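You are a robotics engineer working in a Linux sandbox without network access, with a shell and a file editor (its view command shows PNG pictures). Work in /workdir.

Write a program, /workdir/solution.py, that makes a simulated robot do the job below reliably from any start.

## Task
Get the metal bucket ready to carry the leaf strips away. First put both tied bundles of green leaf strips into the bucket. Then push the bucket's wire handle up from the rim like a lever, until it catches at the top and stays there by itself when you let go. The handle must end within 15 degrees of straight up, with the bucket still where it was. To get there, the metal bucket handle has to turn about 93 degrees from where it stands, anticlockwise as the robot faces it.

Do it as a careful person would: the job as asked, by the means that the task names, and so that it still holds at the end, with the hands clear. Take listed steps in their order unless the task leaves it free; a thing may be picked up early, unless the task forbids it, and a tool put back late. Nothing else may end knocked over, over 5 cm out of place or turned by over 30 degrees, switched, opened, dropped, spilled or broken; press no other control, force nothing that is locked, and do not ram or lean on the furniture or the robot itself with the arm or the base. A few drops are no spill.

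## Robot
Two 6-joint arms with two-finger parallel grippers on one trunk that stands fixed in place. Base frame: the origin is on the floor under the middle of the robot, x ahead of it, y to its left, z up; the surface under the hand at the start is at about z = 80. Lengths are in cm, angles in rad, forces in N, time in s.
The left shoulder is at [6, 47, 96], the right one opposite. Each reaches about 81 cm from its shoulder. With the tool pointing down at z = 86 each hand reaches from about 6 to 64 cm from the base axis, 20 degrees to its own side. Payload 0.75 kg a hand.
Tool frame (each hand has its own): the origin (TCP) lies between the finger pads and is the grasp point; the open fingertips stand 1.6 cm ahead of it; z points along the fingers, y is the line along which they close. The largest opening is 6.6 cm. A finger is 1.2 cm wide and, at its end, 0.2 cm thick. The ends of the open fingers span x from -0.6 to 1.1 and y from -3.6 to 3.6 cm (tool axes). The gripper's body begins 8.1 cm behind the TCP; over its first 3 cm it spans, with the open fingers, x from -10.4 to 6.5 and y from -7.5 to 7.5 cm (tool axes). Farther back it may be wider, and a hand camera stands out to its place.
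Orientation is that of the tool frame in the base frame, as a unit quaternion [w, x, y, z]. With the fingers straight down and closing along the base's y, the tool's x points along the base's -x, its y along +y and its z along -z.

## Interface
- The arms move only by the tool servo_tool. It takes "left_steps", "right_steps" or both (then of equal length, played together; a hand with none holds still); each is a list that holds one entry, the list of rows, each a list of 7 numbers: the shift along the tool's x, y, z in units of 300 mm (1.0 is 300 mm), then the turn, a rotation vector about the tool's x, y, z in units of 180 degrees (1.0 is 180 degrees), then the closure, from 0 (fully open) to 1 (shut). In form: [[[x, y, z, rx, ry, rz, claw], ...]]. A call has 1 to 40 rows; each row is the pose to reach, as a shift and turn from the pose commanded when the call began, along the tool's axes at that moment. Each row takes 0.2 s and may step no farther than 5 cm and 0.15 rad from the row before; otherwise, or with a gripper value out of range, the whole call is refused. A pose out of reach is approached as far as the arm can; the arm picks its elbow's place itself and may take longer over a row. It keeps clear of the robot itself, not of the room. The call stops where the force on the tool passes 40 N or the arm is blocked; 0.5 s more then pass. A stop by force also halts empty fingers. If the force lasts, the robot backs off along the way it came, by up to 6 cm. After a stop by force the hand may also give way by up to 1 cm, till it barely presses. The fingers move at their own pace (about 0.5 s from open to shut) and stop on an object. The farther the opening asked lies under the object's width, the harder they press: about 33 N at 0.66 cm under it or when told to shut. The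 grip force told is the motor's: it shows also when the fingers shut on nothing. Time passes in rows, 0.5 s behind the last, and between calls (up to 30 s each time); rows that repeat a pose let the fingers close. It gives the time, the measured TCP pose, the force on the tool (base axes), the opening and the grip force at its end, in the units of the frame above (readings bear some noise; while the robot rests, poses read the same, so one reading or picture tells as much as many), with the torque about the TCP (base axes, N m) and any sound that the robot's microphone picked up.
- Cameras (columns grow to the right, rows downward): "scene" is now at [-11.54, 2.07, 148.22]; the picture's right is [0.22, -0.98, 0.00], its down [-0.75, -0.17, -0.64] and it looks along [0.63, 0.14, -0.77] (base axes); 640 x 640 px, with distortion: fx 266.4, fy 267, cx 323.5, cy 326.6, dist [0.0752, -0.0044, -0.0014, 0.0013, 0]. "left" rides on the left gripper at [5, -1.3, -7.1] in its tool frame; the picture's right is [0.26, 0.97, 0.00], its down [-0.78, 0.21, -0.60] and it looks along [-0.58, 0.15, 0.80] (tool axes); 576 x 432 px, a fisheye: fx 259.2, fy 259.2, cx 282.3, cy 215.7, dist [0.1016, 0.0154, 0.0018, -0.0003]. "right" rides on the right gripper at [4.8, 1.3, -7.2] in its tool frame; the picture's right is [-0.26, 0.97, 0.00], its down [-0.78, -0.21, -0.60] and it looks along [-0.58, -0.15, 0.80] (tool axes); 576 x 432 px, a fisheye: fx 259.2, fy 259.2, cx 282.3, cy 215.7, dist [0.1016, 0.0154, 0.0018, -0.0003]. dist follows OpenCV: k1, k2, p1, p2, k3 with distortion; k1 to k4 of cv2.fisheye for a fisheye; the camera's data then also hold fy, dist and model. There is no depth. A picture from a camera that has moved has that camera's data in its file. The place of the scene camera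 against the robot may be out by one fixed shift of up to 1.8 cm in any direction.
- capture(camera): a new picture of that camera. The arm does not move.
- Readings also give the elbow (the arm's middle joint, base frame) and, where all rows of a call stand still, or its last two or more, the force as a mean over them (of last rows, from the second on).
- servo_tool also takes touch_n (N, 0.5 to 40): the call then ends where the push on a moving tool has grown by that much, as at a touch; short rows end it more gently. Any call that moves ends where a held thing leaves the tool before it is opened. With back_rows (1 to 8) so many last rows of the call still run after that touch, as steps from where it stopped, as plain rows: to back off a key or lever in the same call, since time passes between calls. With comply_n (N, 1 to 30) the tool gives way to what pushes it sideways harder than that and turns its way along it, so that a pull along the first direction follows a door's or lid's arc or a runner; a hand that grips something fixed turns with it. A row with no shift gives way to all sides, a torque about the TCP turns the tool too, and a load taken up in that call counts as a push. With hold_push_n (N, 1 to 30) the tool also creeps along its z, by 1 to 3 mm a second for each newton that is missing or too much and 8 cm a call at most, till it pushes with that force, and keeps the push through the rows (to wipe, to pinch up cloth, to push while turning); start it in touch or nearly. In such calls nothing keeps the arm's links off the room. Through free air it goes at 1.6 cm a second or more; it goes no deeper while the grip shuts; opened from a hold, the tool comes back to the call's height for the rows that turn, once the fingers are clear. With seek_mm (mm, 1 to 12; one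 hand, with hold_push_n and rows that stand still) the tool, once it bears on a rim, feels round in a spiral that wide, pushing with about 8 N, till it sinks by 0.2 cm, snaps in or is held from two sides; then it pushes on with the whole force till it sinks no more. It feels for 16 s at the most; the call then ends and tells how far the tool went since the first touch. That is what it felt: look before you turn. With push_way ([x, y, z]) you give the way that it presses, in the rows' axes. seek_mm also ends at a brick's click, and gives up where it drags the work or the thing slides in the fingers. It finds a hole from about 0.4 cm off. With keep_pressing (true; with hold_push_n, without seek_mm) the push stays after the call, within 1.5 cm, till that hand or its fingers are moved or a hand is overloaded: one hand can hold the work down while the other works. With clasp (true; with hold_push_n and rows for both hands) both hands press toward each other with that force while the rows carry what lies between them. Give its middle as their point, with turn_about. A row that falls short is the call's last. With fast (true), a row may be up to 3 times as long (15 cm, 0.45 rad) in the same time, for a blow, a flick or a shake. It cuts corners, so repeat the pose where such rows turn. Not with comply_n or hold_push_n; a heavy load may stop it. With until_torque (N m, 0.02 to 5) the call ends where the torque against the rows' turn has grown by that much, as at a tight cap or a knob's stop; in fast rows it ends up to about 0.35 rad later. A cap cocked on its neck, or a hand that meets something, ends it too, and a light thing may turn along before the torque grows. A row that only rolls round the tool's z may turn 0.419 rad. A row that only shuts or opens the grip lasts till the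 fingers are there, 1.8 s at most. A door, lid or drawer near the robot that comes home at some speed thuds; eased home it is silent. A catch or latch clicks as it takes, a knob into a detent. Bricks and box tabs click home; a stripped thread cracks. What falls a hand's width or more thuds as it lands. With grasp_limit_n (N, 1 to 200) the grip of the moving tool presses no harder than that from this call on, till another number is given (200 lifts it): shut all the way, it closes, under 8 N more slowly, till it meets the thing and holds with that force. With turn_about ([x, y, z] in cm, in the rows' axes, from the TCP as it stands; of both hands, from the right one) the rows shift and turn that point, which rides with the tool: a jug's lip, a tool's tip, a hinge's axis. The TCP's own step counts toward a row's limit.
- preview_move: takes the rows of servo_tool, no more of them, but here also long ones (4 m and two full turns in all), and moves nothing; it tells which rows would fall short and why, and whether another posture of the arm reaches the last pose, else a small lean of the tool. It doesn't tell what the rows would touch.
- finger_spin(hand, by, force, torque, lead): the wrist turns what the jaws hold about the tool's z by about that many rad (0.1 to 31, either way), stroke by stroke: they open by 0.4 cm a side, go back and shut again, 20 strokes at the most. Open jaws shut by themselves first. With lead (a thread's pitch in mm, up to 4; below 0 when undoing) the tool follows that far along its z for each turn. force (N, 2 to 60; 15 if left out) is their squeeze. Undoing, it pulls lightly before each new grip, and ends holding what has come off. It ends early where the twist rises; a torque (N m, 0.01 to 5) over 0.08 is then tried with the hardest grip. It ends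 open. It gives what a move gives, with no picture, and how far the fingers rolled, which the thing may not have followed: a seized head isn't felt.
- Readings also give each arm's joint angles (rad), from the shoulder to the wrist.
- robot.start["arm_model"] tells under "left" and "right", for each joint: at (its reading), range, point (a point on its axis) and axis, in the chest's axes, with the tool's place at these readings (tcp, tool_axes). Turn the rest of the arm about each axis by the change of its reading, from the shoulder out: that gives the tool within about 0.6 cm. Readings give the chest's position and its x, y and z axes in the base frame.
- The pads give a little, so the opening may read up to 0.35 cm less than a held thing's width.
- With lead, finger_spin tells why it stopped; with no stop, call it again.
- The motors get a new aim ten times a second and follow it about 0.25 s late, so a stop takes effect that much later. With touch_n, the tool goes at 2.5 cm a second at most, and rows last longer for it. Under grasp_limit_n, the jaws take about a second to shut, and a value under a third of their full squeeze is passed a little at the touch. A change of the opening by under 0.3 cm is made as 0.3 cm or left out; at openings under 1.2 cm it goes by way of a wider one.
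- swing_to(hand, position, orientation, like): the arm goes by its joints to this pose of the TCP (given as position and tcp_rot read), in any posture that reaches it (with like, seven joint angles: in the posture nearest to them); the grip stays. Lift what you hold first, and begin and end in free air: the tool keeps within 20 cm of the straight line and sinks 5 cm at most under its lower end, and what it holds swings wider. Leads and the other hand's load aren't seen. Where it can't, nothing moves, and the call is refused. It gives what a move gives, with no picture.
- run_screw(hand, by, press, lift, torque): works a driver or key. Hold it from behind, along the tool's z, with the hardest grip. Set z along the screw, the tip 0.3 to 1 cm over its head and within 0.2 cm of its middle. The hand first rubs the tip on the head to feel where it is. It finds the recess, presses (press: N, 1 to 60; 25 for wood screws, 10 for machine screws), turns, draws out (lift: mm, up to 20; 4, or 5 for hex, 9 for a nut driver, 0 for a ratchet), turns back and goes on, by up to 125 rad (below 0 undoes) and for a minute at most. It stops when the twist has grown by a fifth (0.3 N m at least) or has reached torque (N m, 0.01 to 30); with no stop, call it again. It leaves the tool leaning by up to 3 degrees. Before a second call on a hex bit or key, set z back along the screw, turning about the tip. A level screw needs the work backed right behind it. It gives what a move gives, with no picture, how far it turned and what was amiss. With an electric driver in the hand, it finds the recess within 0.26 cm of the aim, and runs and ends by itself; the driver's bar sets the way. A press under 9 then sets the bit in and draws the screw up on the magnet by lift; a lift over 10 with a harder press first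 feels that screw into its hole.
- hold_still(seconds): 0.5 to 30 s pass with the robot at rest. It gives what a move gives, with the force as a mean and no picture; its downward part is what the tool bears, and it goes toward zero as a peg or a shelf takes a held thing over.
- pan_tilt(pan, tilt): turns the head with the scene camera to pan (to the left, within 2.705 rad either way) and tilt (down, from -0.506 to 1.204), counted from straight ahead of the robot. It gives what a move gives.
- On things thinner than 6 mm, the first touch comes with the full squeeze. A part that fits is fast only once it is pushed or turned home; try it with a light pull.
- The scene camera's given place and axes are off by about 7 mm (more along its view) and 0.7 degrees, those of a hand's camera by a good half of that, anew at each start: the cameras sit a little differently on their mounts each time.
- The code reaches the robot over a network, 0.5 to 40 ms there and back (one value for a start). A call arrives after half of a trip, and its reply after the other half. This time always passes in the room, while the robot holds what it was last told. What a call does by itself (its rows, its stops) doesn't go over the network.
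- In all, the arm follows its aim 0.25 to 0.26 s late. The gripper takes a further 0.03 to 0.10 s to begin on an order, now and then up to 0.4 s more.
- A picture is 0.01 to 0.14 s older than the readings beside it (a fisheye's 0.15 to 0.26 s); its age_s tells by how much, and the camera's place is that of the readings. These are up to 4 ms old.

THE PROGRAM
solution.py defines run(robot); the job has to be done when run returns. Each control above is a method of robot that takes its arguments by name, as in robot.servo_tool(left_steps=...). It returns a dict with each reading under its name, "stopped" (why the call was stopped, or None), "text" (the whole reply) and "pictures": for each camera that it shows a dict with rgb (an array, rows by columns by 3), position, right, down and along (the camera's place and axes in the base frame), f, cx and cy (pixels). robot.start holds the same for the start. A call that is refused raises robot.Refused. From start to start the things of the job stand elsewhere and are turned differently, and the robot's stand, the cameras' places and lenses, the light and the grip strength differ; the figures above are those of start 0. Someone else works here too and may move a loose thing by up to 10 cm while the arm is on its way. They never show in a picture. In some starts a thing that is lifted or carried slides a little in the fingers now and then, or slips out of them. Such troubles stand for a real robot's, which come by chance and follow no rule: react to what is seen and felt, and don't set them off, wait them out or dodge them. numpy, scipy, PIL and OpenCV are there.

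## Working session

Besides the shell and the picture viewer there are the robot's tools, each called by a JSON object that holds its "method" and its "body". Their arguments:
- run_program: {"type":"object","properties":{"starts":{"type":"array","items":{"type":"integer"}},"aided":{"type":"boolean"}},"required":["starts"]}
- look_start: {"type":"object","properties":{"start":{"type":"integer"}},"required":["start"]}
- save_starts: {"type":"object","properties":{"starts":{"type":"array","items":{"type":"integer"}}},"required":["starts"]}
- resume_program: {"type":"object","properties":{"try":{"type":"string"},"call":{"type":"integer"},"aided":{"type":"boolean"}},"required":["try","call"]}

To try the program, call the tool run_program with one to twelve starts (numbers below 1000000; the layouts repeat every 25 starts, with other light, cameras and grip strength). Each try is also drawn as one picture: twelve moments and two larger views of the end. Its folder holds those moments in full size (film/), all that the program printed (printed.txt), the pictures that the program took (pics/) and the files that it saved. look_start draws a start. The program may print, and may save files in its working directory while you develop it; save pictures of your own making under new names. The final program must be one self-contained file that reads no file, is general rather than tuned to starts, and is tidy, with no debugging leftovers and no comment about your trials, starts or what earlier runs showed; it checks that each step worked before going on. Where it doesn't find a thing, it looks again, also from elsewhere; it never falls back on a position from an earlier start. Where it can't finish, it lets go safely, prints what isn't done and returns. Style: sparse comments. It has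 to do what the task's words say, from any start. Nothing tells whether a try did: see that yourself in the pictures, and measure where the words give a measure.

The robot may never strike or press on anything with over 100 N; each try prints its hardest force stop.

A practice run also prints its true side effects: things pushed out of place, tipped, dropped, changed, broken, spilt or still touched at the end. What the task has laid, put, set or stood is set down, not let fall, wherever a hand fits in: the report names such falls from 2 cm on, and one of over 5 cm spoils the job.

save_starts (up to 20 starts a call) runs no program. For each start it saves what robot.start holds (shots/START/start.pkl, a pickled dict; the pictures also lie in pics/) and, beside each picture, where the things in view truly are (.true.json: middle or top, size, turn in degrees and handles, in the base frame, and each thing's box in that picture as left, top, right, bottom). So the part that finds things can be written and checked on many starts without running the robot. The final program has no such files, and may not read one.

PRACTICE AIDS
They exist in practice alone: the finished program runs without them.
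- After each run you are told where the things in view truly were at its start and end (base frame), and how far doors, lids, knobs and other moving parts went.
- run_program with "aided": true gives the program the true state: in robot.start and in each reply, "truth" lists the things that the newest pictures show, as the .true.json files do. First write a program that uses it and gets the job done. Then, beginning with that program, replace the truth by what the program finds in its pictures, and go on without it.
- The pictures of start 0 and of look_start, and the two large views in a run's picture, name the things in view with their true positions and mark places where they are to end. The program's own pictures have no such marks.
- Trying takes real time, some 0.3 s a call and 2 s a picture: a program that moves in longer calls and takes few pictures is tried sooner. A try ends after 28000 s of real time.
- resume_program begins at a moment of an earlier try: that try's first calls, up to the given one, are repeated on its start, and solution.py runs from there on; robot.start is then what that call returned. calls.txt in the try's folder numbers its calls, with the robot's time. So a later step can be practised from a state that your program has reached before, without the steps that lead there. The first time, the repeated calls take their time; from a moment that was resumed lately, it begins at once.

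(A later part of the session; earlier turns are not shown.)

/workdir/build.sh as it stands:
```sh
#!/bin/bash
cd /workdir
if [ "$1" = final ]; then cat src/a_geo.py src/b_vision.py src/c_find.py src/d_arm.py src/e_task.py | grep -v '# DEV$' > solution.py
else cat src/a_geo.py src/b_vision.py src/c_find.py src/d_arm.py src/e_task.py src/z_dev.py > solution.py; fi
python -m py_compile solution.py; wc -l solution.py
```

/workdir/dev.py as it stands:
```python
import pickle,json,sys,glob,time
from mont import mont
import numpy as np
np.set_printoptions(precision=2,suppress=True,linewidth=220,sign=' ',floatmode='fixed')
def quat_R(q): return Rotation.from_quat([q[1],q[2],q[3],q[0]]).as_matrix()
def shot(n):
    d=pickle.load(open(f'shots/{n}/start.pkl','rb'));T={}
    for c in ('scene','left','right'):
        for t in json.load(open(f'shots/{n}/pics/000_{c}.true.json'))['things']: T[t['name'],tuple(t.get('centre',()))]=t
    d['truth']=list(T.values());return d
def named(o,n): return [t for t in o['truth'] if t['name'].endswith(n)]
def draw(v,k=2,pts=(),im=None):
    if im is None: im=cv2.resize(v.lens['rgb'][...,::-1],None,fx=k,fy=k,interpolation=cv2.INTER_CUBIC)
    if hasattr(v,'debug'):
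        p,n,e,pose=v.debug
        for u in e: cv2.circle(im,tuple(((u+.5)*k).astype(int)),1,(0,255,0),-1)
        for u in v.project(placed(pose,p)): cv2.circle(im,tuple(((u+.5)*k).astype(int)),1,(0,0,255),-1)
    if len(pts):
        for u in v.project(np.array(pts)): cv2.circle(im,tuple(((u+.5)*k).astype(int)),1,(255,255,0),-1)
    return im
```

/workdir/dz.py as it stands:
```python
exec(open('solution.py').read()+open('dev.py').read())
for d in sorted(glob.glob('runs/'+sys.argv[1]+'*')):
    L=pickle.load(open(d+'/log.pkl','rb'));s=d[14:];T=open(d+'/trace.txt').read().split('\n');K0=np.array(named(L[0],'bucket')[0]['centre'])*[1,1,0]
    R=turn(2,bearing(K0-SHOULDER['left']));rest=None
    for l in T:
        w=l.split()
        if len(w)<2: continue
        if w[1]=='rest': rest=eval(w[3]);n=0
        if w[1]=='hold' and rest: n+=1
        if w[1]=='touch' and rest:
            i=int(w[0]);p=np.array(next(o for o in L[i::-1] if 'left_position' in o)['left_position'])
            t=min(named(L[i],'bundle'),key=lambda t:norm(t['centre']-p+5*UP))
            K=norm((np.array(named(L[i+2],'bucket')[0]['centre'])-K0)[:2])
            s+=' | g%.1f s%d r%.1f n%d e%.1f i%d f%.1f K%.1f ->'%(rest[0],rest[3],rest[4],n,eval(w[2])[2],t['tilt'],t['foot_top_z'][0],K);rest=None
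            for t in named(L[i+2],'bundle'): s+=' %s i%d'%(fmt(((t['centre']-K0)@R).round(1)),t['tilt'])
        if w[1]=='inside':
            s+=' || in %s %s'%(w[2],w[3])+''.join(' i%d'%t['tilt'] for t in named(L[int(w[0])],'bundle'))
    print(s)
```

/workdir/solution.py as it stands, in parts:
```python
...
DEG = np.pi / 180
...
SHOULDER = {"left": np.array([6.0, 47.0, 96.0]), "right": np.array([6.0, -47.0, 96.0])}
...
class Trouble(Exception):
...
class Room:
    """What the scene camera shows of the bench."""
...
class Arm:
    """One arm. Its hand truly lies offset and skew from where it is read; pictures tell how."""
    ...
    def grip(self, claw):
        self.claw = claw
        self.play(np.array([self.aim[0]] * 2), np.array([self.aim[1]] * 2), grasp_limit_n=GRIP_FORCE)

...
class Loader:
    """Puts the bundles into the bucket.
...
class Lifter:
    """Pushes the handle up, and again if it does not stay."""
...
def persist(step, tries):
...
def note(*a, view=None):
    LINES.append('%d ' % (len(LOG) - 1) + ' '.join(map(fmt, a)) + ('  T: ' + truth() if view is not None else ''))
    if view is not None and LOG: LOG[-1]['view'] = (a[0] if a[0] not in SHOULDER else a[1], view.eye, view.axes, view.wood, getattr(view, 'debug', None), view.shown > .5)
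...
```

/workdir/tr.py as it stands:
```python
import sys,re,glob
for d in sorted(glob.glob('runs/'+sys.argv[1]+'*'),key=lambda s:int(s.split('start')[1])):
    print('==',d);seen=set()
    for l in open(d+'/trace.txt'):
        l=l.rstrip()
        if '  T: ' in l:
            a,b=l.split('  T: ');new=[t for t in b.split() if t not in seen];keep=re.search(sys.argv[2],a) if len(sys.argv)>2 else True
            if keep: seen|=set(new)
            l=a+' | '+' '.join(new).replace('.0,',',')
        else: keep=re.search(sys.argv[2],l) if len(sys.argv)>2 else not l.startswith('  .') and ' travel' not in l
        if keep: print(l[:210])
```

{"method": "run_program", "body": {"starts": [300,301,302,303,305,306,307,308,309,310,311,313], "aided": true}}

```text
start 300: the program ran to its end; ended at 180 s after 106 calls; force stops 0; side effects: none; picture: runs/032_start300/film.png
truly, at the start (base frame, cm): fresh strip bundle middle [31.1, 37.6, 81.3], turned -129.0 degrees; metal bucket middle [36.0, -2.0, 93.0], turned 0.0 degrees; fresh strip bundle middle [35.6, 23.3, 81.3], turned 173.0 degrees; metal bucket handle middle [36.0, -11.3, 103.5], turned to 93.0 degrees (shut 93.0, open -93.0); leaf trimming middle [54.0, -48.5, 80.2], turned 25.0 degrees; part of a fresh leaf strip middle [52.2, -32.3, 80.4], turned to -3.8 degrees (shut 0.0, open 45.0); cabbage seedling middle [58.8, 37.8, 86.5], turned 0.0 degrees; part of a fresh leaf strip middle [52.1, -30.9, 80.2], turned to -3.8 degrees (shut 0.0, open 45.0)
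truly, at the end (base frame, cm): fresh strip bundle middle [41.9, -4.9, 88.1], turned 132.0 degrees; metal bucket middle [36.1, -1.8, 93.0], turned 0.0 degrees; fresh strip bundle middle [36.9, -8.6, 88.2], turned -67.0 degrees; metal bucket handle middle [36.1, -1.7, 113.3], turned to -0.3 degrees (shut 93.0, open -93.0); leaf trimming middle [54.0, -48.5, 80.2], turned 25.0 degrees; part of a fresh leaf strip middle [52.2, -32.3, 80.4], turned to -3.8 degrees (shut 0.0, open 45.0)
truly, parts that move: metal bucket handle turns from 93 (shut) to -93 (open) degrees: 93 at the start, -0.3 to 93 on the way, -0.3 at the end; part of a fresh leaf strip turns from 0 (shut) to 45 (open) degrees: -3.8 at the start, -3.8 to -3.8 on the way, -3.8 at the end; part of a fresh leaf strip turns from 0 (shut) to 45 (open) degrees: -3.8 at the start, -3.8 to -3.8 on the way, -3.8 at the end; left bench drawer slides from 0 (shut) to 320 (open) mm: 0 at the start, 0 to 0 on the way, 0 at the end; part of a fresh leaf strip turns from 0 (shut) to 45 (open) degrees: 3.8 at the start, 3.8 to 3.8 on the way, 3.8 at the end; part of a fresh leaf strip turns from 0 (shut) to 45 (open) degrees: 3.7 at the start, 3.7 to 3.7 on the way, 3.7 at the end; part of a fresh leaf strip turns from 0 (shut) to 45 (open) degrees: 3.2 at the start, 3.2 to 3.2 on the way, 3.2 at the end; part of a fresh leaf strip turns from 0 (shut) to 45 (open) degrees: -0 at the start, -0 to -0 on the way, -0 at the end
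Done: both bundles are in the bucket and its handle stands upright.

start 301: the program ran to its end; ended at 198 s after 118 calls; force stops 0; side effects: none; picture: runs/032_start301/film.png
truly, at the start (base frame, cm): fresh strip bundle middle [37.0, 41.7, 81.3], turned 161.0 degrees; metal bucket middle [36.0, -2.0, 93.0], turned 0.0 degrees; fresh strip bundle middle [44.1, 16.6, 81.3], turned -170.0 degrees; metal bucket handle middle [36.0, -11.3, 103.5], turned to 93.0 degrees (shut 93.0, open -93.0); leaf trimming middle [54.0, -48.5, 80.2], turned 25.0 degrees; part of a fresh leaf strip middle [52.2, -32.3, 80.4], turned to -3.8 degrees (shut 0.0, open 45.0); cabbage seedling middle [58.8, 37.8, 86.5], turned 0.0 degrees
truly, at the end (base frame, cm): fresh strip bundle middle [42.3, -4.5, 88.1], turned -55.0 degrees; metal bucket middle [36.2, -1.8, 93.0], turned 1.0 degrees; fresh strip bundle middle [37.1, -9.0, 88.3], turned -74.0 degrees; metal bucket handle middle [36.2, -1.4, 113.3], turned to -2.2 degrees (shut 93.0, open -93.0); leaf trimming middle [54.0, -48.5, 80.2], turned 25.0 degrees; part of a fresh leaf strip middle [52.2, -32.3, 80.4], turned to -3.8 degrees (shut 0.0, open 45.0)
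truly, parts that move: metal bucket handle turns from 93 (shut) to -93 (open) degrees: 93 at the start, -2.2 to 93 on the way, -2.2 at the end; part of a fresh leaf strip turns from 0 (shut) to 45 (open) degrees: -3.8 at the start, -3.8 to 3.8 on the way, -3.8 at the end; left bench drawer slides from 0 (shut) to 320 (open) mm: 0 at the start, 0 to 0 on the way, 0 at the end; part of a fresh leaf strip turns from 0 (shut) to 45 (open) degrees: 3.8 at the start, 3.8 to 3.8 on the way, 3.8 at the end; part of a fresh leaf strip turns from 0 (shut) to 45 (open) degrees: 3.7 at the start, 3.7 to 3.7 on the way, 3.7 at the end; part of a fresh leaf strip turns from 0 (shut) to 45 (open) degrees: 3.2 at the start, 3.2 to 3.2 on the way, 3.2 at the end; part of a fresh leaf strip turns from 0 (shut) to 45 (open) degrees: -0 at the start, -0 to -0 on the way, -0 at the end; part of a fresh leaf strip turns from 0 (shut) to 45 (open) degrees: 2.5 at the start, 2.5 to 2.5 on the way, 2.5 at the end
Done: both bundles are in the bucket and its handle stands upright.

start 302: the program ran to its end; ended at 206 s after 125 calls; force stops 0; side effects: none; picture: runs/032_start302/film.png
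truly, at the start (base frame, cm): fresh strip bundle middle [36.7, 32.1, 81.3], turned -150.0 degrees; metal bucket middle [36.0, -2.0, 93.0], turned 0.0 degrees; fresh strip bundle middle [42.1, 16.6, 81.3], turned -174.0 degrees; metal bucket handle middle [36.0, -11.3, 103.5], turned to 93.0 degrees (shut 93.0, open -93.0); leaf trimming middle [54.0, -48.5, 80.2], turned 25.0 degrees; part of a fresh leaf strip middle [52.2, -32.3, 80.4], turned to -3.8 degrees (shut 0.0, open 45.0); cabbage seedling middle [58.8, 37.8, 86.5], turned 0.0 degrees; part of a fresh leaf strip middle [52.1, -30.9, 80.2], turned to -3.8 degrees (shut 0.0, open 45.0)
truly, at the end (base frame, cm): fresh strip bundle middle [42.7, -4.9, 88.3], turned -47.0 degrees; metal bucket middle [36.1, -1.9, 93.0], turned 0.0 degrees; fresh strip bundle middle [37.8, -8.4, 88.1], turned -65.0 degrees; metal bucket handle middle [36.1, -1.5, 113.3], turned to -2.3 degrees (shut 93.0, open -93.0); leaf trimming middle [54.0, -48.5, 80.2], turned 25.0 degrees; part of a fresh leaf strip middle [52.2, -32.3, 80.4], turned to -3.8 degrees (shut 0.0, open 45.0); cabbage seedling middle [58.8, 37.8, 86.5], turned 0.0 degrees; part of a fresh leaf strip middle [52.1, -30.9, 80.2], turned to -3.8 degrees (shut 0.0, open 45.0)
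truly, parts that move: metal bucket handle turns from 93 (shut) to -93 (open) degrees: 93 at the start, -2.3 to 93 on the way, -2.3 at the end; part of a fresh leaf strip turns from 0 (shut) to 45 (open) degrees: -3.8 at the start, -3.8 to -3.8 on the way, -3.8 at the end; part of a fresh leaf strip turns from 0 (shut) to 45 (open) degrees: -3.8 at the start, -3.8 to -3.8 on the way, -3.8 at the end; left bench drawer slides from 0 (shut) to 320 (open) mm: 0 at the start, 0 to 0 on the way, 0 at the end; part of a fresh leaf strip turns from 0 (shut) to 45 (open) degrees: -3.8 at the start, -3.8 to -3.8 on the way, -3.8 at the end; part of a fresh leaf strip turns from 0 (shut) to 45 (open) degrees: 3.8 at the start, 3.8 to 3.8 on the way, 3.8 at the end; part of a fresh leaf strip turns from 0 (shut) to 45 (open) degrees: 3.7 at the start, 3.7 to 3.7 on the way, 3.7 at the end; part of a fresh leaf strip turns from 0 (shut) to 45 (open) degrees: 3.2 at the start, 3.2 to 3.2 on the way, 3.2 at the end
Done: both bundles are in the bucket and its handle stands upright.

start 303: the program ran to its end; ended at 174 s after 99 calls; force stops 0; side effects: none; picture: runs/032_start303/film.png
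truly, at the start (base frame, cm): fresh strip bundle middle [34.6, 33.5, 81.3], turned 105.0 degrees; metal bucket middle [36.0, -2.0, 93.0], turned 0.0 degrees; fresh strip bundle middle [46.0, 27.8, 81.3], turned -98.0 degrees; metal bucket handle middle [36.0, -11.3, 103.5], turned to 93.0 degrees (shut 93.0, open -93.0); leaf trimming middle [54.0, -48.5, 80.2], turned 25.0 degrees; part of a fresh leaf strip middle [52.2, -32.3, 80.4], turned to -3.8 degrees (shut 0.0, open 45.0); part of a fresh leaf strip middle [52.1, -30.9, 80.2], turned to -3.8 degrees (shut 0.0, open 45.0)
truly, at the end (base frame, cm): fresh strip bundle middle [42.0, -5.9, 88.2], turned -41.0 degrees; metal bucket middle [36.2, -1.9, 93.0], turned 1.0 degrees; fresh strip bundle middle [36.8, -8.3, 88.0], turned 128.0 degrees; metal bucket handle middle [36.2, -0.7, 113.2], turned to -7.0 degrees (shut 93.0, open -93.0); leaf trimming middle [54.0, -48.5, 80.2], turned 25.0 degrees; part of a fresh leaf strip middle [52.2, -32.3, 80.4], turned to -3.8 degrees (shut 0.0, open 45.0)
truly, parts that move: metal bucket handle turns from 93 (shut) to -93 (open) degrees: 93 at the start, -7 to 93 on the way, -7 at the end; part of a fresh leaf strip turns from 0 (shut) to 45 (open) degrees: -3.8 at the start, -3.8 to -3.8 on the way, -3.8 at the end; part of a fresh leaf strip turns from 0 (shut) to 45 (open) degrees: -3.8 at the start, -3.8 to -3.8 on the way, -3.8 at the end; left bench drawer slides from 0 (shut) to 320 (open) mm: 0 at the start, 0 to 0 on the way, 0 at the end; part of a fresh leaf strip turns from 0 (shut) to 45 (open) degrees: 3.8 at the start, 3.8 to 3.8 on the way, 3.8 at the end; part of a fresh leaf strip turns from 0 (shut) to 45 (open) degrees: 3.7 at the start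, 3.7 to 3.7 on the way, 3.7 at the end; part of a fresh leaf strip turns from 0 (shut) to 45 (open) degrees: 0 at the start, 0 to 0 on the way, 0 at the end; part of a fresh leaf strip turns from 0 (shut) to 45 (open) degrees: 0 at the start, 0 to 0 on the way, 0 at the end
Done: both bundles are in the bucket and its handle stands upright.

start 305: the program ran to its end; ended at 150 s after 89 calls; force stops 0; side effects: none; picture: runs/032_start305/film.png
truly, at the start (base frame, cm): fresh strip bundle middle [46.8, 41.4, 81.3], turned -129.0 degrees; metal bucket middle [46.0, 3.0, 93.0], turned 0.0 degrees; fresh strip bundle middle [47.3, 26.8, 81.3], turned -173.0 degrees; metal bucket handle middle [46.0, -6.3, 103.5], turned to 93.0 degrees (shut 93.0, open -93.0)
truly, at the end (base frame, cm): fresh strip bundle middle [53.0, 0.7, 88.3], turned -38.0 degrees; metal bucket middle [46.2, 3.3, 93.0], turned 0.0 degrees; fresh strip bundle middle [48.8, -3.9, 88.4], turned -60.0 degrees; metal bucket handle middle [46.2, 3.8, 113.3], turned to -3.2 degrees (shut 93.0, open -93.0)
truly, parts that move: metal bucket handle turns from 93 (shut) to -93 (open) degrees: 93 at the start, -3.2 to 93 on the way, -3.2 at the end; left bench drawer slides from 0 (shut) to 320 (open) mm: 0 at the start, 0 to 0 on the way, 0 at the end; part of a fresh leaf strip turns from 0 (shut) to 45 (open) degrees: 3.2 at the start, 3.2 to 3.2 on the way, 3.2 at the end; part of a fresh leaf strip turns from 0 (shut) to 45 (open) degrees: -0 at the start, -0 to -0 on the way, -0 at the end; part of a fresh leaf strip turns from 0 (shut) to 45 (open) degrees: -0 at the start, -0 to -0 on the way, -0 at the end; part of a fresh leaf strip turns from 0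 (shut) to 45 (open) degrees: 0 at the start, 0 to 0 on the way, 0 at the end; part of a fresh leaf strip turns from 0 (shut) to 45 (open) degrees: 0 at the start, 0 to 0 on the way, 0 at the end; part of a fresh leaf strip turns from 0 (shut) to 45 (open) degrees: 0 at the start, 0 to 0 on the way, 0 at the end
Done: both bundles are in the bucket and its handle stands upright.

start 306: the program ran to its end; ended at 152 s after 90 calls; force stops 0; side effects: none; picture: runs/032_start306/film.png
truly, at the start (base frame, cm): fresh strip bundle middle [38.8, 36.6, 81.3], turned 25.0 degrees; metal bucket middle [41.0, -2.0, 93.0], turned 0.0 degrees; fresh strip bundle middle [42.6, 21.9, 81.3], turned -67.0 degrees; metal bucket handle middle [41.0, -11.3, 103.5], turned to 93.0 degrees (shut 93.0, open -93.0)
truly, at the end (base frame, cm): fresh strip bundle middle [47.3, -4.4, 88.2], turned 138.0 degrees; metal bucket middle [41.0, -1.8, 93.0], turned 0.0 degrees; fresh strip bundle middle [42.3, -9.1, 88.3], turned 115.0 degrees; metal bucket handle middle [41.0, -2.3, 113.3], turned to 2.5 degrees (shut 93.0, open -93.0)
truly, parts that move: metal bucket handle turns from 93 (shut) to -93 (open) degrees: 93 at the start, 2.5 to 93 on the way, 2.5 at the end; left bench drawer slides from 0 (shut) to 320 (open) mm: 0 at the start, 0 to 0 on the way, 0 at the end; part of a fresh leaf strip turns from 0 (shut) to 45 (open) degrees: -0 at the start, -0 to -0 on the way, -0 at the end; part of a fresh leaf strip turns from 0 (shut) to 45 (open) degrees: 0 at the start, 0 to 0 on the way, 0 at the end; part of a fresh leaf strip turns from 0 (shut) to 45 (open) degrees: 0 at the start, 0 to 0 on the way, 0 at the end; part of a fresh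 leaf strip turns from 0 (shut) to 45 (open) degrees: 0 at the start, 0 to 0 on the way, 0 at the end; part of a fresh leaf strip turns from 0 (shut) to 45 (open) degrees: -0 at the start, -0 to -0 on the way, -0 at the end; part of a fresh leaf strip turns from 0 (shut) to 45 (open) degrees: -3.2 at the start, -3.2 to -3.2 on the way, -3.2 at the end
Done: both bundles are in the bucket and its handle stands upright.

start 307: the program ran to its end; ended at 154 s after 92 calls; force stops 0; side effects: none; picture: runs/032_start307/film.png
truly, at the start (base frame, cm): fresh strip bundle middle [34.8, 45.1, 81.3], turned 80.0 degrees; metal bucket middle [36.0, 3.0, 93.0], turned 0.0 degrees; fresh strip bundle middle [38.3, 25.7, 81.3], turned 128.0 degrees; metal bucket handle middle [36.0, -6.3, 103.5], turned to 93.0 degrees (shut 93.0, open -93.0); leaf trimming middle [54.0, -43.5, 80.2], turned 25.0 degrees; cabbage seedling middle [58.8, 42.8, 86.5], turned 0.0 degrees
truly, at the end (base frame, cm): fresh strip bundle middle [42.5, -0.3, 88.3], turned -50.0 degrees; metal bucket middle [36.1, 3.3, 93.0], turned 0.0 degrees; fresh strip bundle middle [36.9, -3.6, 88.2], turned -70.0 degrees; metal bucket handle middle [36.1, 3.5, 113.3], turned to -1.3 degrees (shut 93.0, open -93.0); leaf trimming middle [54.0, -43.5, 80.2], turned 25.0 degrees
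truly, parts that move: metal bucket handle turns from 93 (shut) to -93 (open) degrees: 93 at the start, -1.3 to 93 on the way, -1.3 at the end; left bench drawer slides from 0 (shut) to 320 (open) mm: 0 at the start, 0 to 0 on the way, 0 at the end; part of a fresh leaf strip turns from 0 (shut) to 45 (open) degrees: 3.8 at the start, 3.8 to 3.8 on the way, 3.8 at the end; part of a fresh leaf strip turns from 0 (shut) to 45 (open) degrees: 3.7 at the start, 3.7 to 3.7 on the way, 3.7 at the end; part of a fresh leaf strip turns from 0 (shut) to 45 (open) degrees: 3.2 at the start, 3.2 to 3.2 on the way, 3.2 at the end; part of a fresh leaf strip turns from 0 (shut) to 45 (open) degrees: -0 at the start, -0 to -0 on the way, -0 at the end; part of a fresh leaf strip turns from 0 (shut) to 45 (open) degrees: -0 at the start, -0 to -0 on the way, -0 at the end; part of a fresh leaf strip turns from 0 (shut) to 45 (open) degrees: 0 at the start, 0 to 0 on the way, 0 at the end
Done: both bundles are in the bucket and its handle stands upright.

start 308: the program ran to its end; ended at 155 s after 94 calls; force stops 0; side effects: none; picture: runs/032_start308/film.png
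truly, at the start (base frame, cm): fresh strip bundle middle [40.1, 32.7, 81.3], turned 105.0 degrees; metal bucket middle [41.0, -2.0, 93.0], turned 0.0 degrees; fresh strip bundle middle [45.0, 21.0, 81.3], turned 0.0 degrees; metal bucket handle middle [41.0, -11.3, 103.5], turned to 93.0 degrees (shut 93.0, open -93.0)
truly, at the end (base frame, cm): fresh strip bundle middle [45.2, -3.1, 88.4], turned -128.0 degrees; metal bucket middle [41.2, -1.8, 93.0], turned 0.0 degrees; fresh strip bundle middle [41.9, -8.8, 88.2], turned 121.0 degrees; metal bucket handle middle [41.2, -2.2, 113.3], turned to 2.2 degrees (shut 93.0, open -93.0)
truly, parts that move: metal bucket handle turns from 93 (shut) to -93 (open) degrees: 93 at the start, 2.2 to 93 on the way, 2.2 at the end; left bench drawer slides from 0 (shut) to 320 (open) mm: 0 at the start, 0 to 0 on the way, 0 at the end; part of a fresh leaf strip turns from 0 (shut) to 45 (open) degrees: 0 at the start, 0 to 0 on the way, 0 at the end; part of a fresh leaf strip turns from 0 (shut) to 45 (open) degrees: 0 at the start, 0 to 0 on the way, 0 at the end; part of a fresh leaf strip turns from 0 (shut) to 45 (open) degrees: 0 at the start, 0 to 0 on the way, 0 at the end; middle bench drawer slides from 0 (shut) to 320 (open) mm: 0 at the start, 0 to 0 on the way, 0 at the end; part of a fresh leaf strip turns from 0 (shut) to 45 (open) degrees: -0 at the start, -0 to -0 on the way, -0 at the end; part of a fresh leaf strip turns from 0 (shut) to 45 (open) degrees: -3.2 at the start, -3.2 to -3.2 on the way, -3.2 at the end
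Done: both bundles are in the bucket and its handle stands upright.

start 309: the program ran to its end; ended at 203 s after 129 calls; force stops 0; side effects: none; picture: runs/032_start309/film.png
truly, at the start (base frame, cm): fresh strip bundle middle [34.9, 40.3, 81.3], turned -36.0 degrees; metal bucket middle [41.0, -2.0, 93.0], turned 0.0 degrees; fresh strip bundle middle [39.4, 20.6, 81.3], turned -37.0 degrees; metal bucket handle middle [41.0, -11.3, 103.5], turned to 93.0 degrees (shut 93.0, open -93.0)
truly, at the end (base frame, cm): fresh strip bundle middle [47.2, -5.8, 88.4], turned -47.0 degrees; metal bucket middle [40.9, -1.7, 93.0], turned -1.0 degrees; fresh strip bundle middle [42.2, -9.3, 88.4], turned 115.0 degrees; metal bucket handle middle [40.9, -2.0, 113.3], turned to 1.9 degrees (shut 93.0, open -93.0)
truly, parts that move: metal bucket handle turns from 93 (shut) to -93 (open) degrees: 93 at the start, 1.9 to 93 on the way, 1.9 at the end; left bench drawer slides from 0 (shut) to 320 (open) mm: 0 at the start, 0 to 0 on the way, 0 at the end; part of a fresh leaf strip turns from 0 (shut) to 45 (open) degrees: -0 at the start, -0 to -0 on the way, -0 at the end; part of a fresh leaf strip turns from 0 (shut) to 45 (open) degrees: 0 at the start, 0 to 0 on the way, 0 at the end; part of a fresh leaf strip turns from 0 (shut) to 45 (open) degrees: 0 at the start, 0 to 0 on the way, 0 at the end; part of a fresh leaf strip turns from 0 (shut) to 45 (open) degrees: 0 at the start, 0 to 0 on the way, 0 at the end; part of a fresh leaf strip turns from 0 (shut) to 45 (open) degrees: -0 at the start, -0 to -0 on the way, -0 at the end; part of a fresh leaf strip turns from 0 (shut) to 45 (open) degrees: -3.2 at the start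, -3.2 to -3.2 on the way, -3.2 at the end
Done: both bundles are in the bucket and its handle stands upright.

start 310: the program ran to its end; ended at 151 s after 88 calls; force stops 0; side effects: none; picture: runs/032_start310/film.png
truly, at the start (base frame, cm): fresh strip bundle middle [41.1, 36.7, 81.3], turned 93.0 degrees; metal bucket middle [41.0, -2.0, 93.0], turned 0.0 degrees; fresh strip bundle middle [40.6, 18.5, 81.3], turned 2.0 degrees; metal bucket handle middle [41.0, -11.3, 103.5], turned to 93.0 degrees (shut 93.0, open -93.0)
truly, at the end (base frame, cm): fresh strip bundle middle [48.2, -4.7, 88.4], turned -45.0 degrees; metal bucket middle [41.0, -1.8, 93.0], turned 0.0 degrees; fresh strip bundle middle [42.6, -9.0, 88.3], turned 114.0 degrees; metal bucket handle middle [41.0, -1.4, 113.3], turned to -2.1 degrees (shut 93.0, open -93.0)
truly, parts that move: metal bucket handle turns from 93 (shut) to -93 (open) degrees: 93 at the start, -2.1 to 93 on the way, -2.1 at the end; part of a fresh leaf strip turns from 0 (shut) to 45 (open) degrees: 3.8 at the start, 3.8 to 3.8 on the way, 3.8 at the end; left bench drawer slides from 0 (shut) to 320 (open) mm: 0 at the start, 0 to 0 on the way, 0 at the end; part of a fresh leaf strip turns from 0 (shut) to 45 (open) degrees: 3.8 at the start, 3.8 to 3.8 on the way, 3.8 at the end; part of a fresh leaf strip turns from 0 (shut) to 45 (open) degrees: 3.7 at the start, 3.7 to 3.7 on the way, 3.7 at the end; part of a fresh leaf strip turns from 0 (shut) to 45 (open) degrees: 3.2 at the start, 3.2 to 3.2 on the way, 3.2 at the end; part of a fresh leaf strip turns from 0 (shut) to 45 (open) degrees: 0 at the start, 0 to 0 on the way, 0 at the end; part of a fresh leaf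 strip turns from 0 (shut) to 45 (open) degrees: 0 at the start, 0 to 0 on the way, 0 at the end
Done: both bundles are in the bucket and its handle stands upright.

start 311: the program ran to its end; ended at 146 s after 88 calls; force stops 0; side effects: none; picture: runs/032_start311/film.png
truly, at the start (base frame, cm): fresh strip bundle middle [50.5, 42.3, 81.3], turned 93.0 degrees; metal bucket middle [46.0, 3.0, 93.0], turned 0.0 degrees; fresh strip bundle middle [42.2, 25.4, 81.3], turned 44.0 degrees; metal bucket handle middle [46.0, -6.3, 103.5], turned to 93.0 degrees (shut 93.0, open -93.0)
truly, at the end (base frame, cm): fresh strip bundle middle [47.6, 2.9, 81.7], turned -29.0 degrees; metal bucket middle [46.1, 3.3, 93.0], turned 0.0 degrees; fresh strip bundle middle [46.9, -3.5, 88.2], turned -63.0 degrees; metal bucket handle middle [46.1, 3.6, 113.3], turned to -2.0 degrees (shut 93.0, open -93.0)
truly, parts that move: metal bucket handle turns from 93 (shut) to -93 (open) degrees: 93 at the start, -2 to 93 on the way, -2 at the end; left bench drawer slides from 0 (shut) to 320 (open) mm: 0 at the start, 0 to 0 on the way, 0 at the end; part of a fresh leaf strip turns from 0 (shut) to 45 (open) degrees: 3.2 at the start, 3.2 to 3.2 on the way, 3.2 at the end; part of a fresh leaf strip turns from 0 (shut) to 45 (open) degrees: -0 at the start, -0 to -0 on the way, -0 at the end; part of a fresh leaf strip turns from 0 (shut) to 45 (open) degrees: -0 at the start, -0 to -0 on the way, -0 at the end; part of a fresh leaf strip turns from 0 (shut) to 45 (open) degrees: 1.9 at the start, 1.9 to 1.9 on the way, 1.9 at the end; part of a fresh leaf strip turns from 0 (shut) to 45 (open) degrees: 0 at the start, 0 to 0 on the way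, 0 at the end; part of a fresh leaf strip turns from 0 (shut) to 45 (open) degrees: -0 at the start, -0 to -0 on the way, -0 at the end
Done: both bundles are in the bucket and its handle stands upright.

start 313: the program ran to its end; ended at 182 s after 106 calls; force stops 0; side effects: none; picture: runs/032_start313/film.png
truly, at the start (base frame, cm): fresh strip bundle middle [38.6, 41.1, 81.3], turned -87.0 degrees; metal bucket middle [41.0, -2.0, 93.0], turned 0.0 degrees; fresh strip bundle middle [35.8, 16.8, 81.3], turned 173.0 degrees; metal bucket handle middle [41.0, -11.3, 103.5], turned to 93.0 degrees (shut 93.0, open -93.0)
truly, at the end (base frame, cm): fresh strip bundle middle [46.9, -5.4, 88.2], turned 140.0 degrees; metal bucket middle [40.9, -1.8, 93.0], turned -1.0 degrees; fresh strip bundle middle [42.1, -9.0, 88.3], turned -59.0 degrees; metal bucket handle middle [40.8, -2.3, 113.3], turned to 3.1 degrees (shut 93.0, open -93.0)
truly, parts that move: metal bucket handle turns from 93 (shut) to -93 (open) degrees: 93 at the start, 3.1 to 93 on the way, 3.1 at the end; left bench drawer slides from 0 (shut) to 320 (open) mm: 0 at the start, 0 to 0 on the way, 0 at the end; part of a fresh leaf strip turns from 0 (shut) to 45 (open) degrees: 0 at the start, 0 to 0 on the way, 0 at the end; part of a fresh leaf strip turns from 0 (shut) to 45 (open) degrees: 0 at the start, 0 to 0 on the way, 0 at the end; part of a fresh leaf strip turns from 0 (shut) to 45 (open) degrees: 0 at the start, 0 to 0 on the way, 0 at the end; part of a fresh leaf strip turns from 0 (shut) to 45 (open) degrees: 0 at the start, 0 to 0 on the way, 0 at the end; part of a fresh leaf strip turns from 0 (shut) to 45 (open) degrees: -3.2 at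 the start, -3.2 to -3.2 on the way, -3.2 at the end; part of a fresh leaf strip turns from 0 (shut) to 45 (open) degrees: 0 at the start, 0 to 0 on the way, 0 at the end
Done: both bundles are in the bucket and its handle stands upright.
```

```bash
cd /workdir && rm -rf src_ctx7a && cp -r src src_ctx7a && python dz.py 032 | sed 's/\[-[0-9.,-]*81.3\] i0//g' ; python tr.py 032_start309 'grasp|PRINT|!!|set down|way in|handle|inside|rest' ; python tr.py 032 'handle|right align' | cut -c1-120; df -h . | tail -1
```

```text
300 | g1.9 s78 r4.5 n1 e0.7 i71 f80.4 K0.0 -> [5.7,3.2,88.1] i63  | g2.0 s80 r4.7 n1 e0.6 i77 f80.4 K0.0 -> [5.7,3.2,88.1] i63 [6.3,-3.0,88.2] i66 || in 77.25 [13.5,10.3] i63 i66
301 | g0.9 s65 r7.1 n1 e0.9 i66 f80.4 K0.0 -> [5.5,3.7,88.1] i63  | g2.0 s77 r4.6 n1 e0.8 i74 f80.4 K0.0 -> [5.5,3.7,88.1] i63 [6.6,-3.1,88.3] i68 || in 46.25 [11.13,7.89] i63 i68
302 | g2.1 s78 r4.5 n1 e0.9 i75 f80.4 K0.0 -> [6.1,4.0,88.3] i69  | g2.3 s79 r4.7 n1 e0.7 i75 f80.4 K0.0 -> [6.1,4.0,88.3] i69 [6.4,-1.9,88.1] i63 || in 68.75 [12.16,9.57] i69 i63
303 | g1.6 s78 r4.8 n1 e0.8 i76 f80.4 K0.0 -> [6.5,2.7,88.2] i66  | g1.9 s79 r4.5 n1 e0.6 i67 f80.4 K0.0 -> [6.5,2.7,88.2] i66 [5.7,-2.9,88.0] i59 || in 88.25 [12.26,12.07] i66 i59
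305 | g1.1 s75 r4.4 n1 e1.1 i76 f80.4 K0.0 -> [6.6,3.1,88.3] i67  | g1.6 s76 r4.7 n1 e0.9 i80 f80.4 K0.0 -> [6.6,3.1,88.3] i67 [6.9,-2.8,88.4] i70 || in 67.5 [12.77,9.12] i67 i70
306 | g1.0 s70 r5.7 n1 e0.6 i67 f80.4 K0.0 -> [5.7,3.7,88.2] i64  | g1.5 s76 r4.5 n1 e0.6 i75 f80.4 K0.0 -> [5.7,3.7,88.2] i64 [6.7,-3.2,88.3] i69 || in 47.5 [11.63,7.4] i64 i69
307 | g2.0 s79 r4.3 n1 e0.7 i78 f80.4 K0.0 -> [6.6,3.1,88.3] i69  | g1.9 s78 r4.5 n2 e1.0 i73 f80.4 K0.0 -> [6.6,3.1,88.3] i69 [6.2,-3.4,88.3] i66 || in 52.5 [12.84,7.63] i69 i66
308 | g2.2 s84 r4.4 n2 e1.0 i85 f80.4 K0.0 -> [3.1,2.5,88.5] i93  | g2.2 s77 r4.8 n1 e0.8 i73 f80.4 K0.0 -> [3.4,3.4,88.5] i90 [6.0,-3.4,88.3] i65 || in 50.25 [12.09,7.03] i90 i65
309 | g1.0 s74 r4.9 n1 e0.9 i77 f80.4 K0.0 -> [6.9,2.8,88.4] i70  | g1.6 s77 r4.3 n1 e0.9 i78 f80.4 K0.0 -> [6.9,2.8,88.4] i70 [7.0,-3.3,88.4] i72 || in 64.25 [12.28,9.19] i70 i72
310 | g1.2 s74 r5.3 n1 e0.9 i76 f80.4 K0.0 -> [6.5,4.2,88.4] i71  | g0.9 s72 r5.1 n1 e0.7 i72 f80.4 K0.0 -> [6.5,4.2,88.4] i71 [6.8,-2.9,88.3] i68 || in 52.25 [12.68,7.5] i71 i68
311 | g1.8 s76 r4.7 n1 e0.9 i70 f80.4 K0.0 -> [1.5,0.2,81.7] i0  | g1.2 s74 r4.7 n1 e1.1 i70 f80.4 K0.0 -> [1.3,0.7,81.7] i0 [5.5,-4.1,88.2] i65 || in 71.75 [9.71,14.81] i0 i65
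313 | g2.0 s79 r4.4 n1 e1.0 i76 f80.4 K0.0 -> [6.4,2.9,88.2] i66  | g2.1 s79 r4.6 n1 e0.9 i79 f80.4 K0.0 -> [6.4,2.9,88.2] i66 [6.7,-3.0,88.3] i67 || in 81.5 [12.96,10.93] i66 i67
== runs/032_start309
3 grasp 1.5 [33.5,38.0] -37.5 6.0 35.0 5.0 0.0
5 grasp 2.61 [33.6,38.98] -36.83 0.0 15.0 0.0 0.0
14 way in 36.11 [0.0,5.0,60.0,75.11,4.56,1.49]
14 set down 1.46 [36.04,40.42,300.0]
23 grasp 0.73 [35.5,39.5] -52.5 6.0 35.0 5.0 0.0
32 way in 2.49 [1.36,6.5,40.0,73.66,5.13,1.0]
45 rest 4.54 [0.96,6.5,42.0,74.25,4.89,1.05]
54 grasp 3.39 [38.0,18.5] 142.5 3.0 15.0 10.0 0.0
63 way in 24.07 [0.37,2.5,24.0,38.51,14.15,0.99]
63 set down 1.49 [39.03,24.43,120.0]
72 grasp 0.57 [39.0,23.5] 120.0 6.0 35.0 0.0 0.0
81 way in 1.84 [1.65,6.5,42.0,77.87,4.45,1.06]
94 rest 1.87 [1.64,6.5,42.0,77.92,4.35,1.06]
105 inside 64.25 [12.28,9.19] 0.95 | b[47.3,-6,88.4,-46,70,80.4] K[41,-2,93,0,0,80.0] b[42.4,-9.6,88.4,116,72,80.4] H93.0
107 handle [0.08,65.0,18.0,0.16,0.0]
129 handle [0.24,1.5,-2.0,0.01,0.0]
129 PRINT Done: both bundles are in the bucket and its handle stands upright.
== runs/032_start300
87 handle [0.08,64.0,18.0,0.13,0.01]
89 right align [-1.06,-0.13,-0.6] [-2.33,3.58,1.43] 0.77 | b[41.7,-5.2,88.1,132,63,80.4] K[36,-2,93,0,0,80.0] b[36.7,-8.
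106 handle [0.19,-0.5,0.0,0.01,0.01]
106 PRINT Done: both bundles are in the bucket and its handle stands upright.
== runs/032_start301
99 handle [0.08,65.0,17.0,0.18,0.0]
101 right align [-0.99,-0.54,-0.88] [-2.88,4.35,1.16] 0.81 | b[42,-4.8,88.1,-56,63,80.4] K[36,-2,93,0,0,80.0] b[36.8,-9.
118 handle [0.22,-1.5,0.0,0.02,0.0]
118 PRINT Done: both bundles are in the bucket and its handle stands upright.
== runs/032_start302
107 handle [0.06,65.0,20.0,0.22,0.0]
109 right align [1.05,0.2,-0.41] [-1.34,3.55,-1.32] 0.86 | b[42.6,-5.1,88.3,-47,69,80.4] K[36,-2,93,0,0,80.0] b[37.7,-8.
125 handle [0.16,-3.0,2.0,0.02,0.0]
125 PRINT Done: both bundles are in the bucket and its handle stands upright.
== runs/032_start303
81 handle [0.07,65.0,16.0,0.15,0.0]
83 right align [0.28,0.08,-0.84] [-3.86,-1.96,-0.39] 0.75 | b[41.7,-6.1,88.2,-42,66,80.4] K[36,-2,93,0,0,80.0] b[36.5,-8
99 handle [0.18,-6.5,0.0,0.01,0.0]
99 PRINT Done: both bundles are in the bucket and its handle stands upright.
== runs/032_start305
69 handle [0.04,-1.0,16.0,0.18,0.0]
71 right align [0.12,-1.68,0.78] [0.43,-6.1,-0.67] 0.86 | b[52.7,0.2,88.3,-38,67,80.4] K[46,3,93,0,0,80.0] b[48.6,-4,88.
89 handle [0.15,-0.5,-2.0,0.01,0.0]
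89 PRINT Done: both bundles are in the bucket and its handle stands upright.
== runs/032_start306
69 handle [0.08,65.0,17.0,0.19,0.01]
71 right align [-0.31,-0.52,-0.6] [-2.28,2.07,0.27] 0.68 | b[47.3,-4.5,88.2,138,64,80.4] K[41,-2,93,0,0,80.0] b[42.3,-9.
90 handle [0.23,2.5,-1.0,0.02,0.01]
90 PRINT Done: both bundles are in the bucket and its handle stands upright.
== runs/032_start307
73 handle [0.08,65.0,19.0,0.2,0.01]
75 right align [1.14,-1.5,0.41] [1.56,3.88,-1.88] 0.83 | b[42.3,-0.7,88.3,-50,69,80.4] K[36,3,93,0,0,80.0] b[36.7,-4,88.
92 handle [0.21,1.0,-2.0,0.02,0.01]
92 PRINT Done: both bundles are in the bucket and its handle stands upright.
== runs/032_start308
75 handle [0.06,65.0,20.0,0.18,0.0]
77 right align [0.44,0.26,1.45] [3.24,-2.45,-0.51] 0.84 | b[45,-3.4,88.4,43,90,80.4] K[41,-2,93,0,0,80.0] b[41.7,-8.9,88
94 handle [0.17,2.0,2.0,0.01,0.0]
94 PRINT Done: both bundles are in the bucket and its handle stands upright.
== runs/032_start309
107 handle [0.08,65.0,18.0,0.16,0.0]
109 right align [-1.96,-1.15,-0.69] [-2.82,-2.5,2.37] 0.76 | b[47.3,-6,88.4,-46,70,80.4] K[41,-2,93,0,0,80.0] b[42.4,-9.
129 handle [0.24,1.5,-2.0,0.01,0.0]
129 PRINT Done: both bundles are in the bucket and its handle stands upright.
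== runs/032_start310
69 handle [0.07,65.0,19.0,0.16,0.0]
71 right align [1.21,-1.82,0.22] [0.68,2.07,-2.13] 0.81 | b[48.2,-4.9,88.4,-44,71,80.4] K[41,-2,93,0,0,80.0] b[42.6,-9.2
88 handle [0.15,-2.0,-1.0,0.01,0.0]
88 PRINT Done: both bundles are in the bucket and its handle stands upright.
== runs/032_start311
70 handle [0.03,2.5,-18.0,0.21,0.0]
72 right align [-0.95,0.52,0.08] [-0.4,2.05,1.47] 0.83 | b[47.4,2.5,81.7,-30,0,80.4] K[46,3,93,0,0,80.0] b[46.6,-3.8,88.
88 handle [0.15,0.5,-1.0,0.01,0.0]
88 PRINT Done: both bundles are in the bucket and its handle stands upright.
== runs/032_start313
87 handle [0.04,65.0,20.0,0.18,0.0]
89 right align [-0.89,-1.2,0.23] [-0.1,1.08,0.87] 0.8 | b[47.1,-5.5,88.2,140,66,80.4] K[41,-2,93,0,0,80.0] b[42.5,-9.2,8
106 handle [0.2,3.5,0.0,0.02,0.01]
106 PRINT Done: both bundles are in the bucket and its handle stands upright.
/dev/vda        252G  8.1G   74G  10% /
```

```bash
cd /workdir && grep -H "PRINT Setback" runs/0[1-3]*/trace.txt | cut -c1-150 | tail -30; cat src/h_only.py
```

```text
runs/014_start22/trace.txt:60 PRINT Setback: a bundle lies where the hand cannot take it
runs/014_start22/trace.txt:61 PRINT Setback: a bundle lies where the hand cannot take it
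runs/015_start22/trace.txt:55 PRINT Setback: stopped in row 1 (left hand): the force on the tool passed its limit at 50 N (the readings are from after
runs/015_start4/trace.txt:29 PRINT Setback: stopped in row 7 (left hand): the force on the tool passed its limit at 40 N (the readings are from after 
runs/015_start4/trace.txt:30 PRINT Setback: stopped in row 3 (left hand): the force on the tool passed its limit at 40 N (the readings are from after 
runs/015_start4/trace.txt:31 PRINT Setback: stopped in row 3 (left hand): the force on the tool passed its limit at 40 N (the readings are from after 
runs/015_start4/trace.txt:59 PRINT Setback: stopped in row 6 (left hand): the force on the tool passed its limit at 40 N (the readings are from after 
runs/015_start4/trace.txt:60 PRINT Setback: stopped in row 3 (left hand): the force on the tool passed its limit at 40 N (the readings are from after 
runs/016_start22/trace.txt:44 PRINT Setback: a bundle was not where it had been
runs/017_start113/trace.txt:40 PRINT Setback: stopped in row 1 (left hand): the force on the tool passed its limit at 45 N (the readings are from afte
runs/026_start239/trace.txt:104 PRINT Setback: a bundle lies where the hand cannot take it
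runs/026_start239/trace.txt:106 PRINT Setback: a bundle lies where the hand cannot take it
runs/026_start239/trace.txt:107 PRINT Setback: a bundle lies where the hand cannot take it
runs/026_start239/trace.txt:108 PRINT Setback: a bundle lies where the hand cannot take it
runs/026_start239/trace.txt:109 PRINT Setback: a bundle lies where the hand cannot take it
runs/026_start239/trace.txt:110 PRINT Setback: a bundle lies where the hand cannot take it
runs/026_start239/trace.txt:111 PRINT Setback: a bundle lies where the hand cannot take it
runs/026_start239/trace.txt:112 PRINT Setback: a bundle lies where the hand cannot take it
runs/026_start239/trace.txt:113 PRINT Setback: a bundle lies where the hand cannot take it
runs/026_start239/trace.txt:114 PRINT Setback: a bundle lies where the hand cannot take it
runs/026_start239/trace.txt:115 PRINT Setback: a bundle lies where the hand cannot take it
runs/026_start239/trace.txt:116 PRINT Setback: a bundle lies where the hand cannot take it
runs/026_start239/trace.txt:117 PRINT Setback: a bundle lies where the hand cannot take it
runs/026_start239/trace.txt:118 PRINT Setback: a bundle lies where the hand cannot take it
runs/026_start239/trace.txt:119 PRINT Setback: a bundle lies where the hand cannot take it
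runs/026_start239/trace.txt:120 PRINT Setback: a bundle lies where the hand cannot take it
runs/027_start204/trace.txt:41 PRINT Setback: stopped in row 7 (left hand): the held thing left the tool; the commanded pose is now the measured one
runs/027_start204/trace.txt:69 PRINT Setback: stopped in row 3 (left hand): the force on the tool passed its limit at 40 N (the readings are from afte
runs/027_start212/trace.txt:48 PRINT Setback: stopped in row 3 (left hand): the arm was blocked (forearm on something outside); the commanded pose is 
runs/029_start204/trace.txt:30 PRINT Setback: stopped in row 3 (left hand): the force on the tool passed its limit at 40 N (the readings are from afte

def _run(robot):
    room = Room(robot); room.survey()
    arms = {side: Arm(robot, room, side) for side in SHOULDER}
    print(persist(Lifter(room, arms).step, 4))
```

```bash
cd /workdir && cat > src/f_inject.py <<'E'

_full = _run
def _run(robot):
    global push_handle
    xs = sorted(round(t['centre'][0], 1) for t in robot.start['truth'] if t['name'].endswith('bundle'))
    case = {31.1: 'miss', 37.0: 30, 46.8: -25, 38.8: 14, 34.8: 'search', 40.6: 'giveup', 40.1: -13}[xs[0]]
    note('CASE', str(case))
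    if case in ('search', 'giveup'):
        if case == 'search':
            sv, ch, n = Room.survey, Loader.check_hold, [0]
            def survey(s): sv(s); s.bundles = []
            def check(s):
                n[0] += 1
                if n[0] == 2: s.arm.grip(0.0); s.arm.grip(1.0)
                ch(s)
            Room.survey, Loader.check_hold = survey, check
        else:
            st, n = Loader.step, [0]
            def stand(s): n[0] = 1; raise Trouble('test')
            def step(s):
                if n[0]: raise Trouble('test')
                return st(s)
            Loader.stand, Loader.step = stand, step
        return _full(robot)
    real, n = push_handle, [0]
    def push_handle(arm, bite, goal):
        n[0] += 1
        if n[0] == 1: bite, goal = (-1.5, goal) if case == 'miss' else (bite, case * DEG)
        real(arm, bite, goal)
    room = Room(robot); room.survey()
    arms = {side: Arm(robot, room, side) for side in SHOULDER}
    print(persist(Lifter(room, arms).step, 5))
E
./build.sh; cat src/f_inject.py >> solution.py
```

```text
1306 solution.py
```

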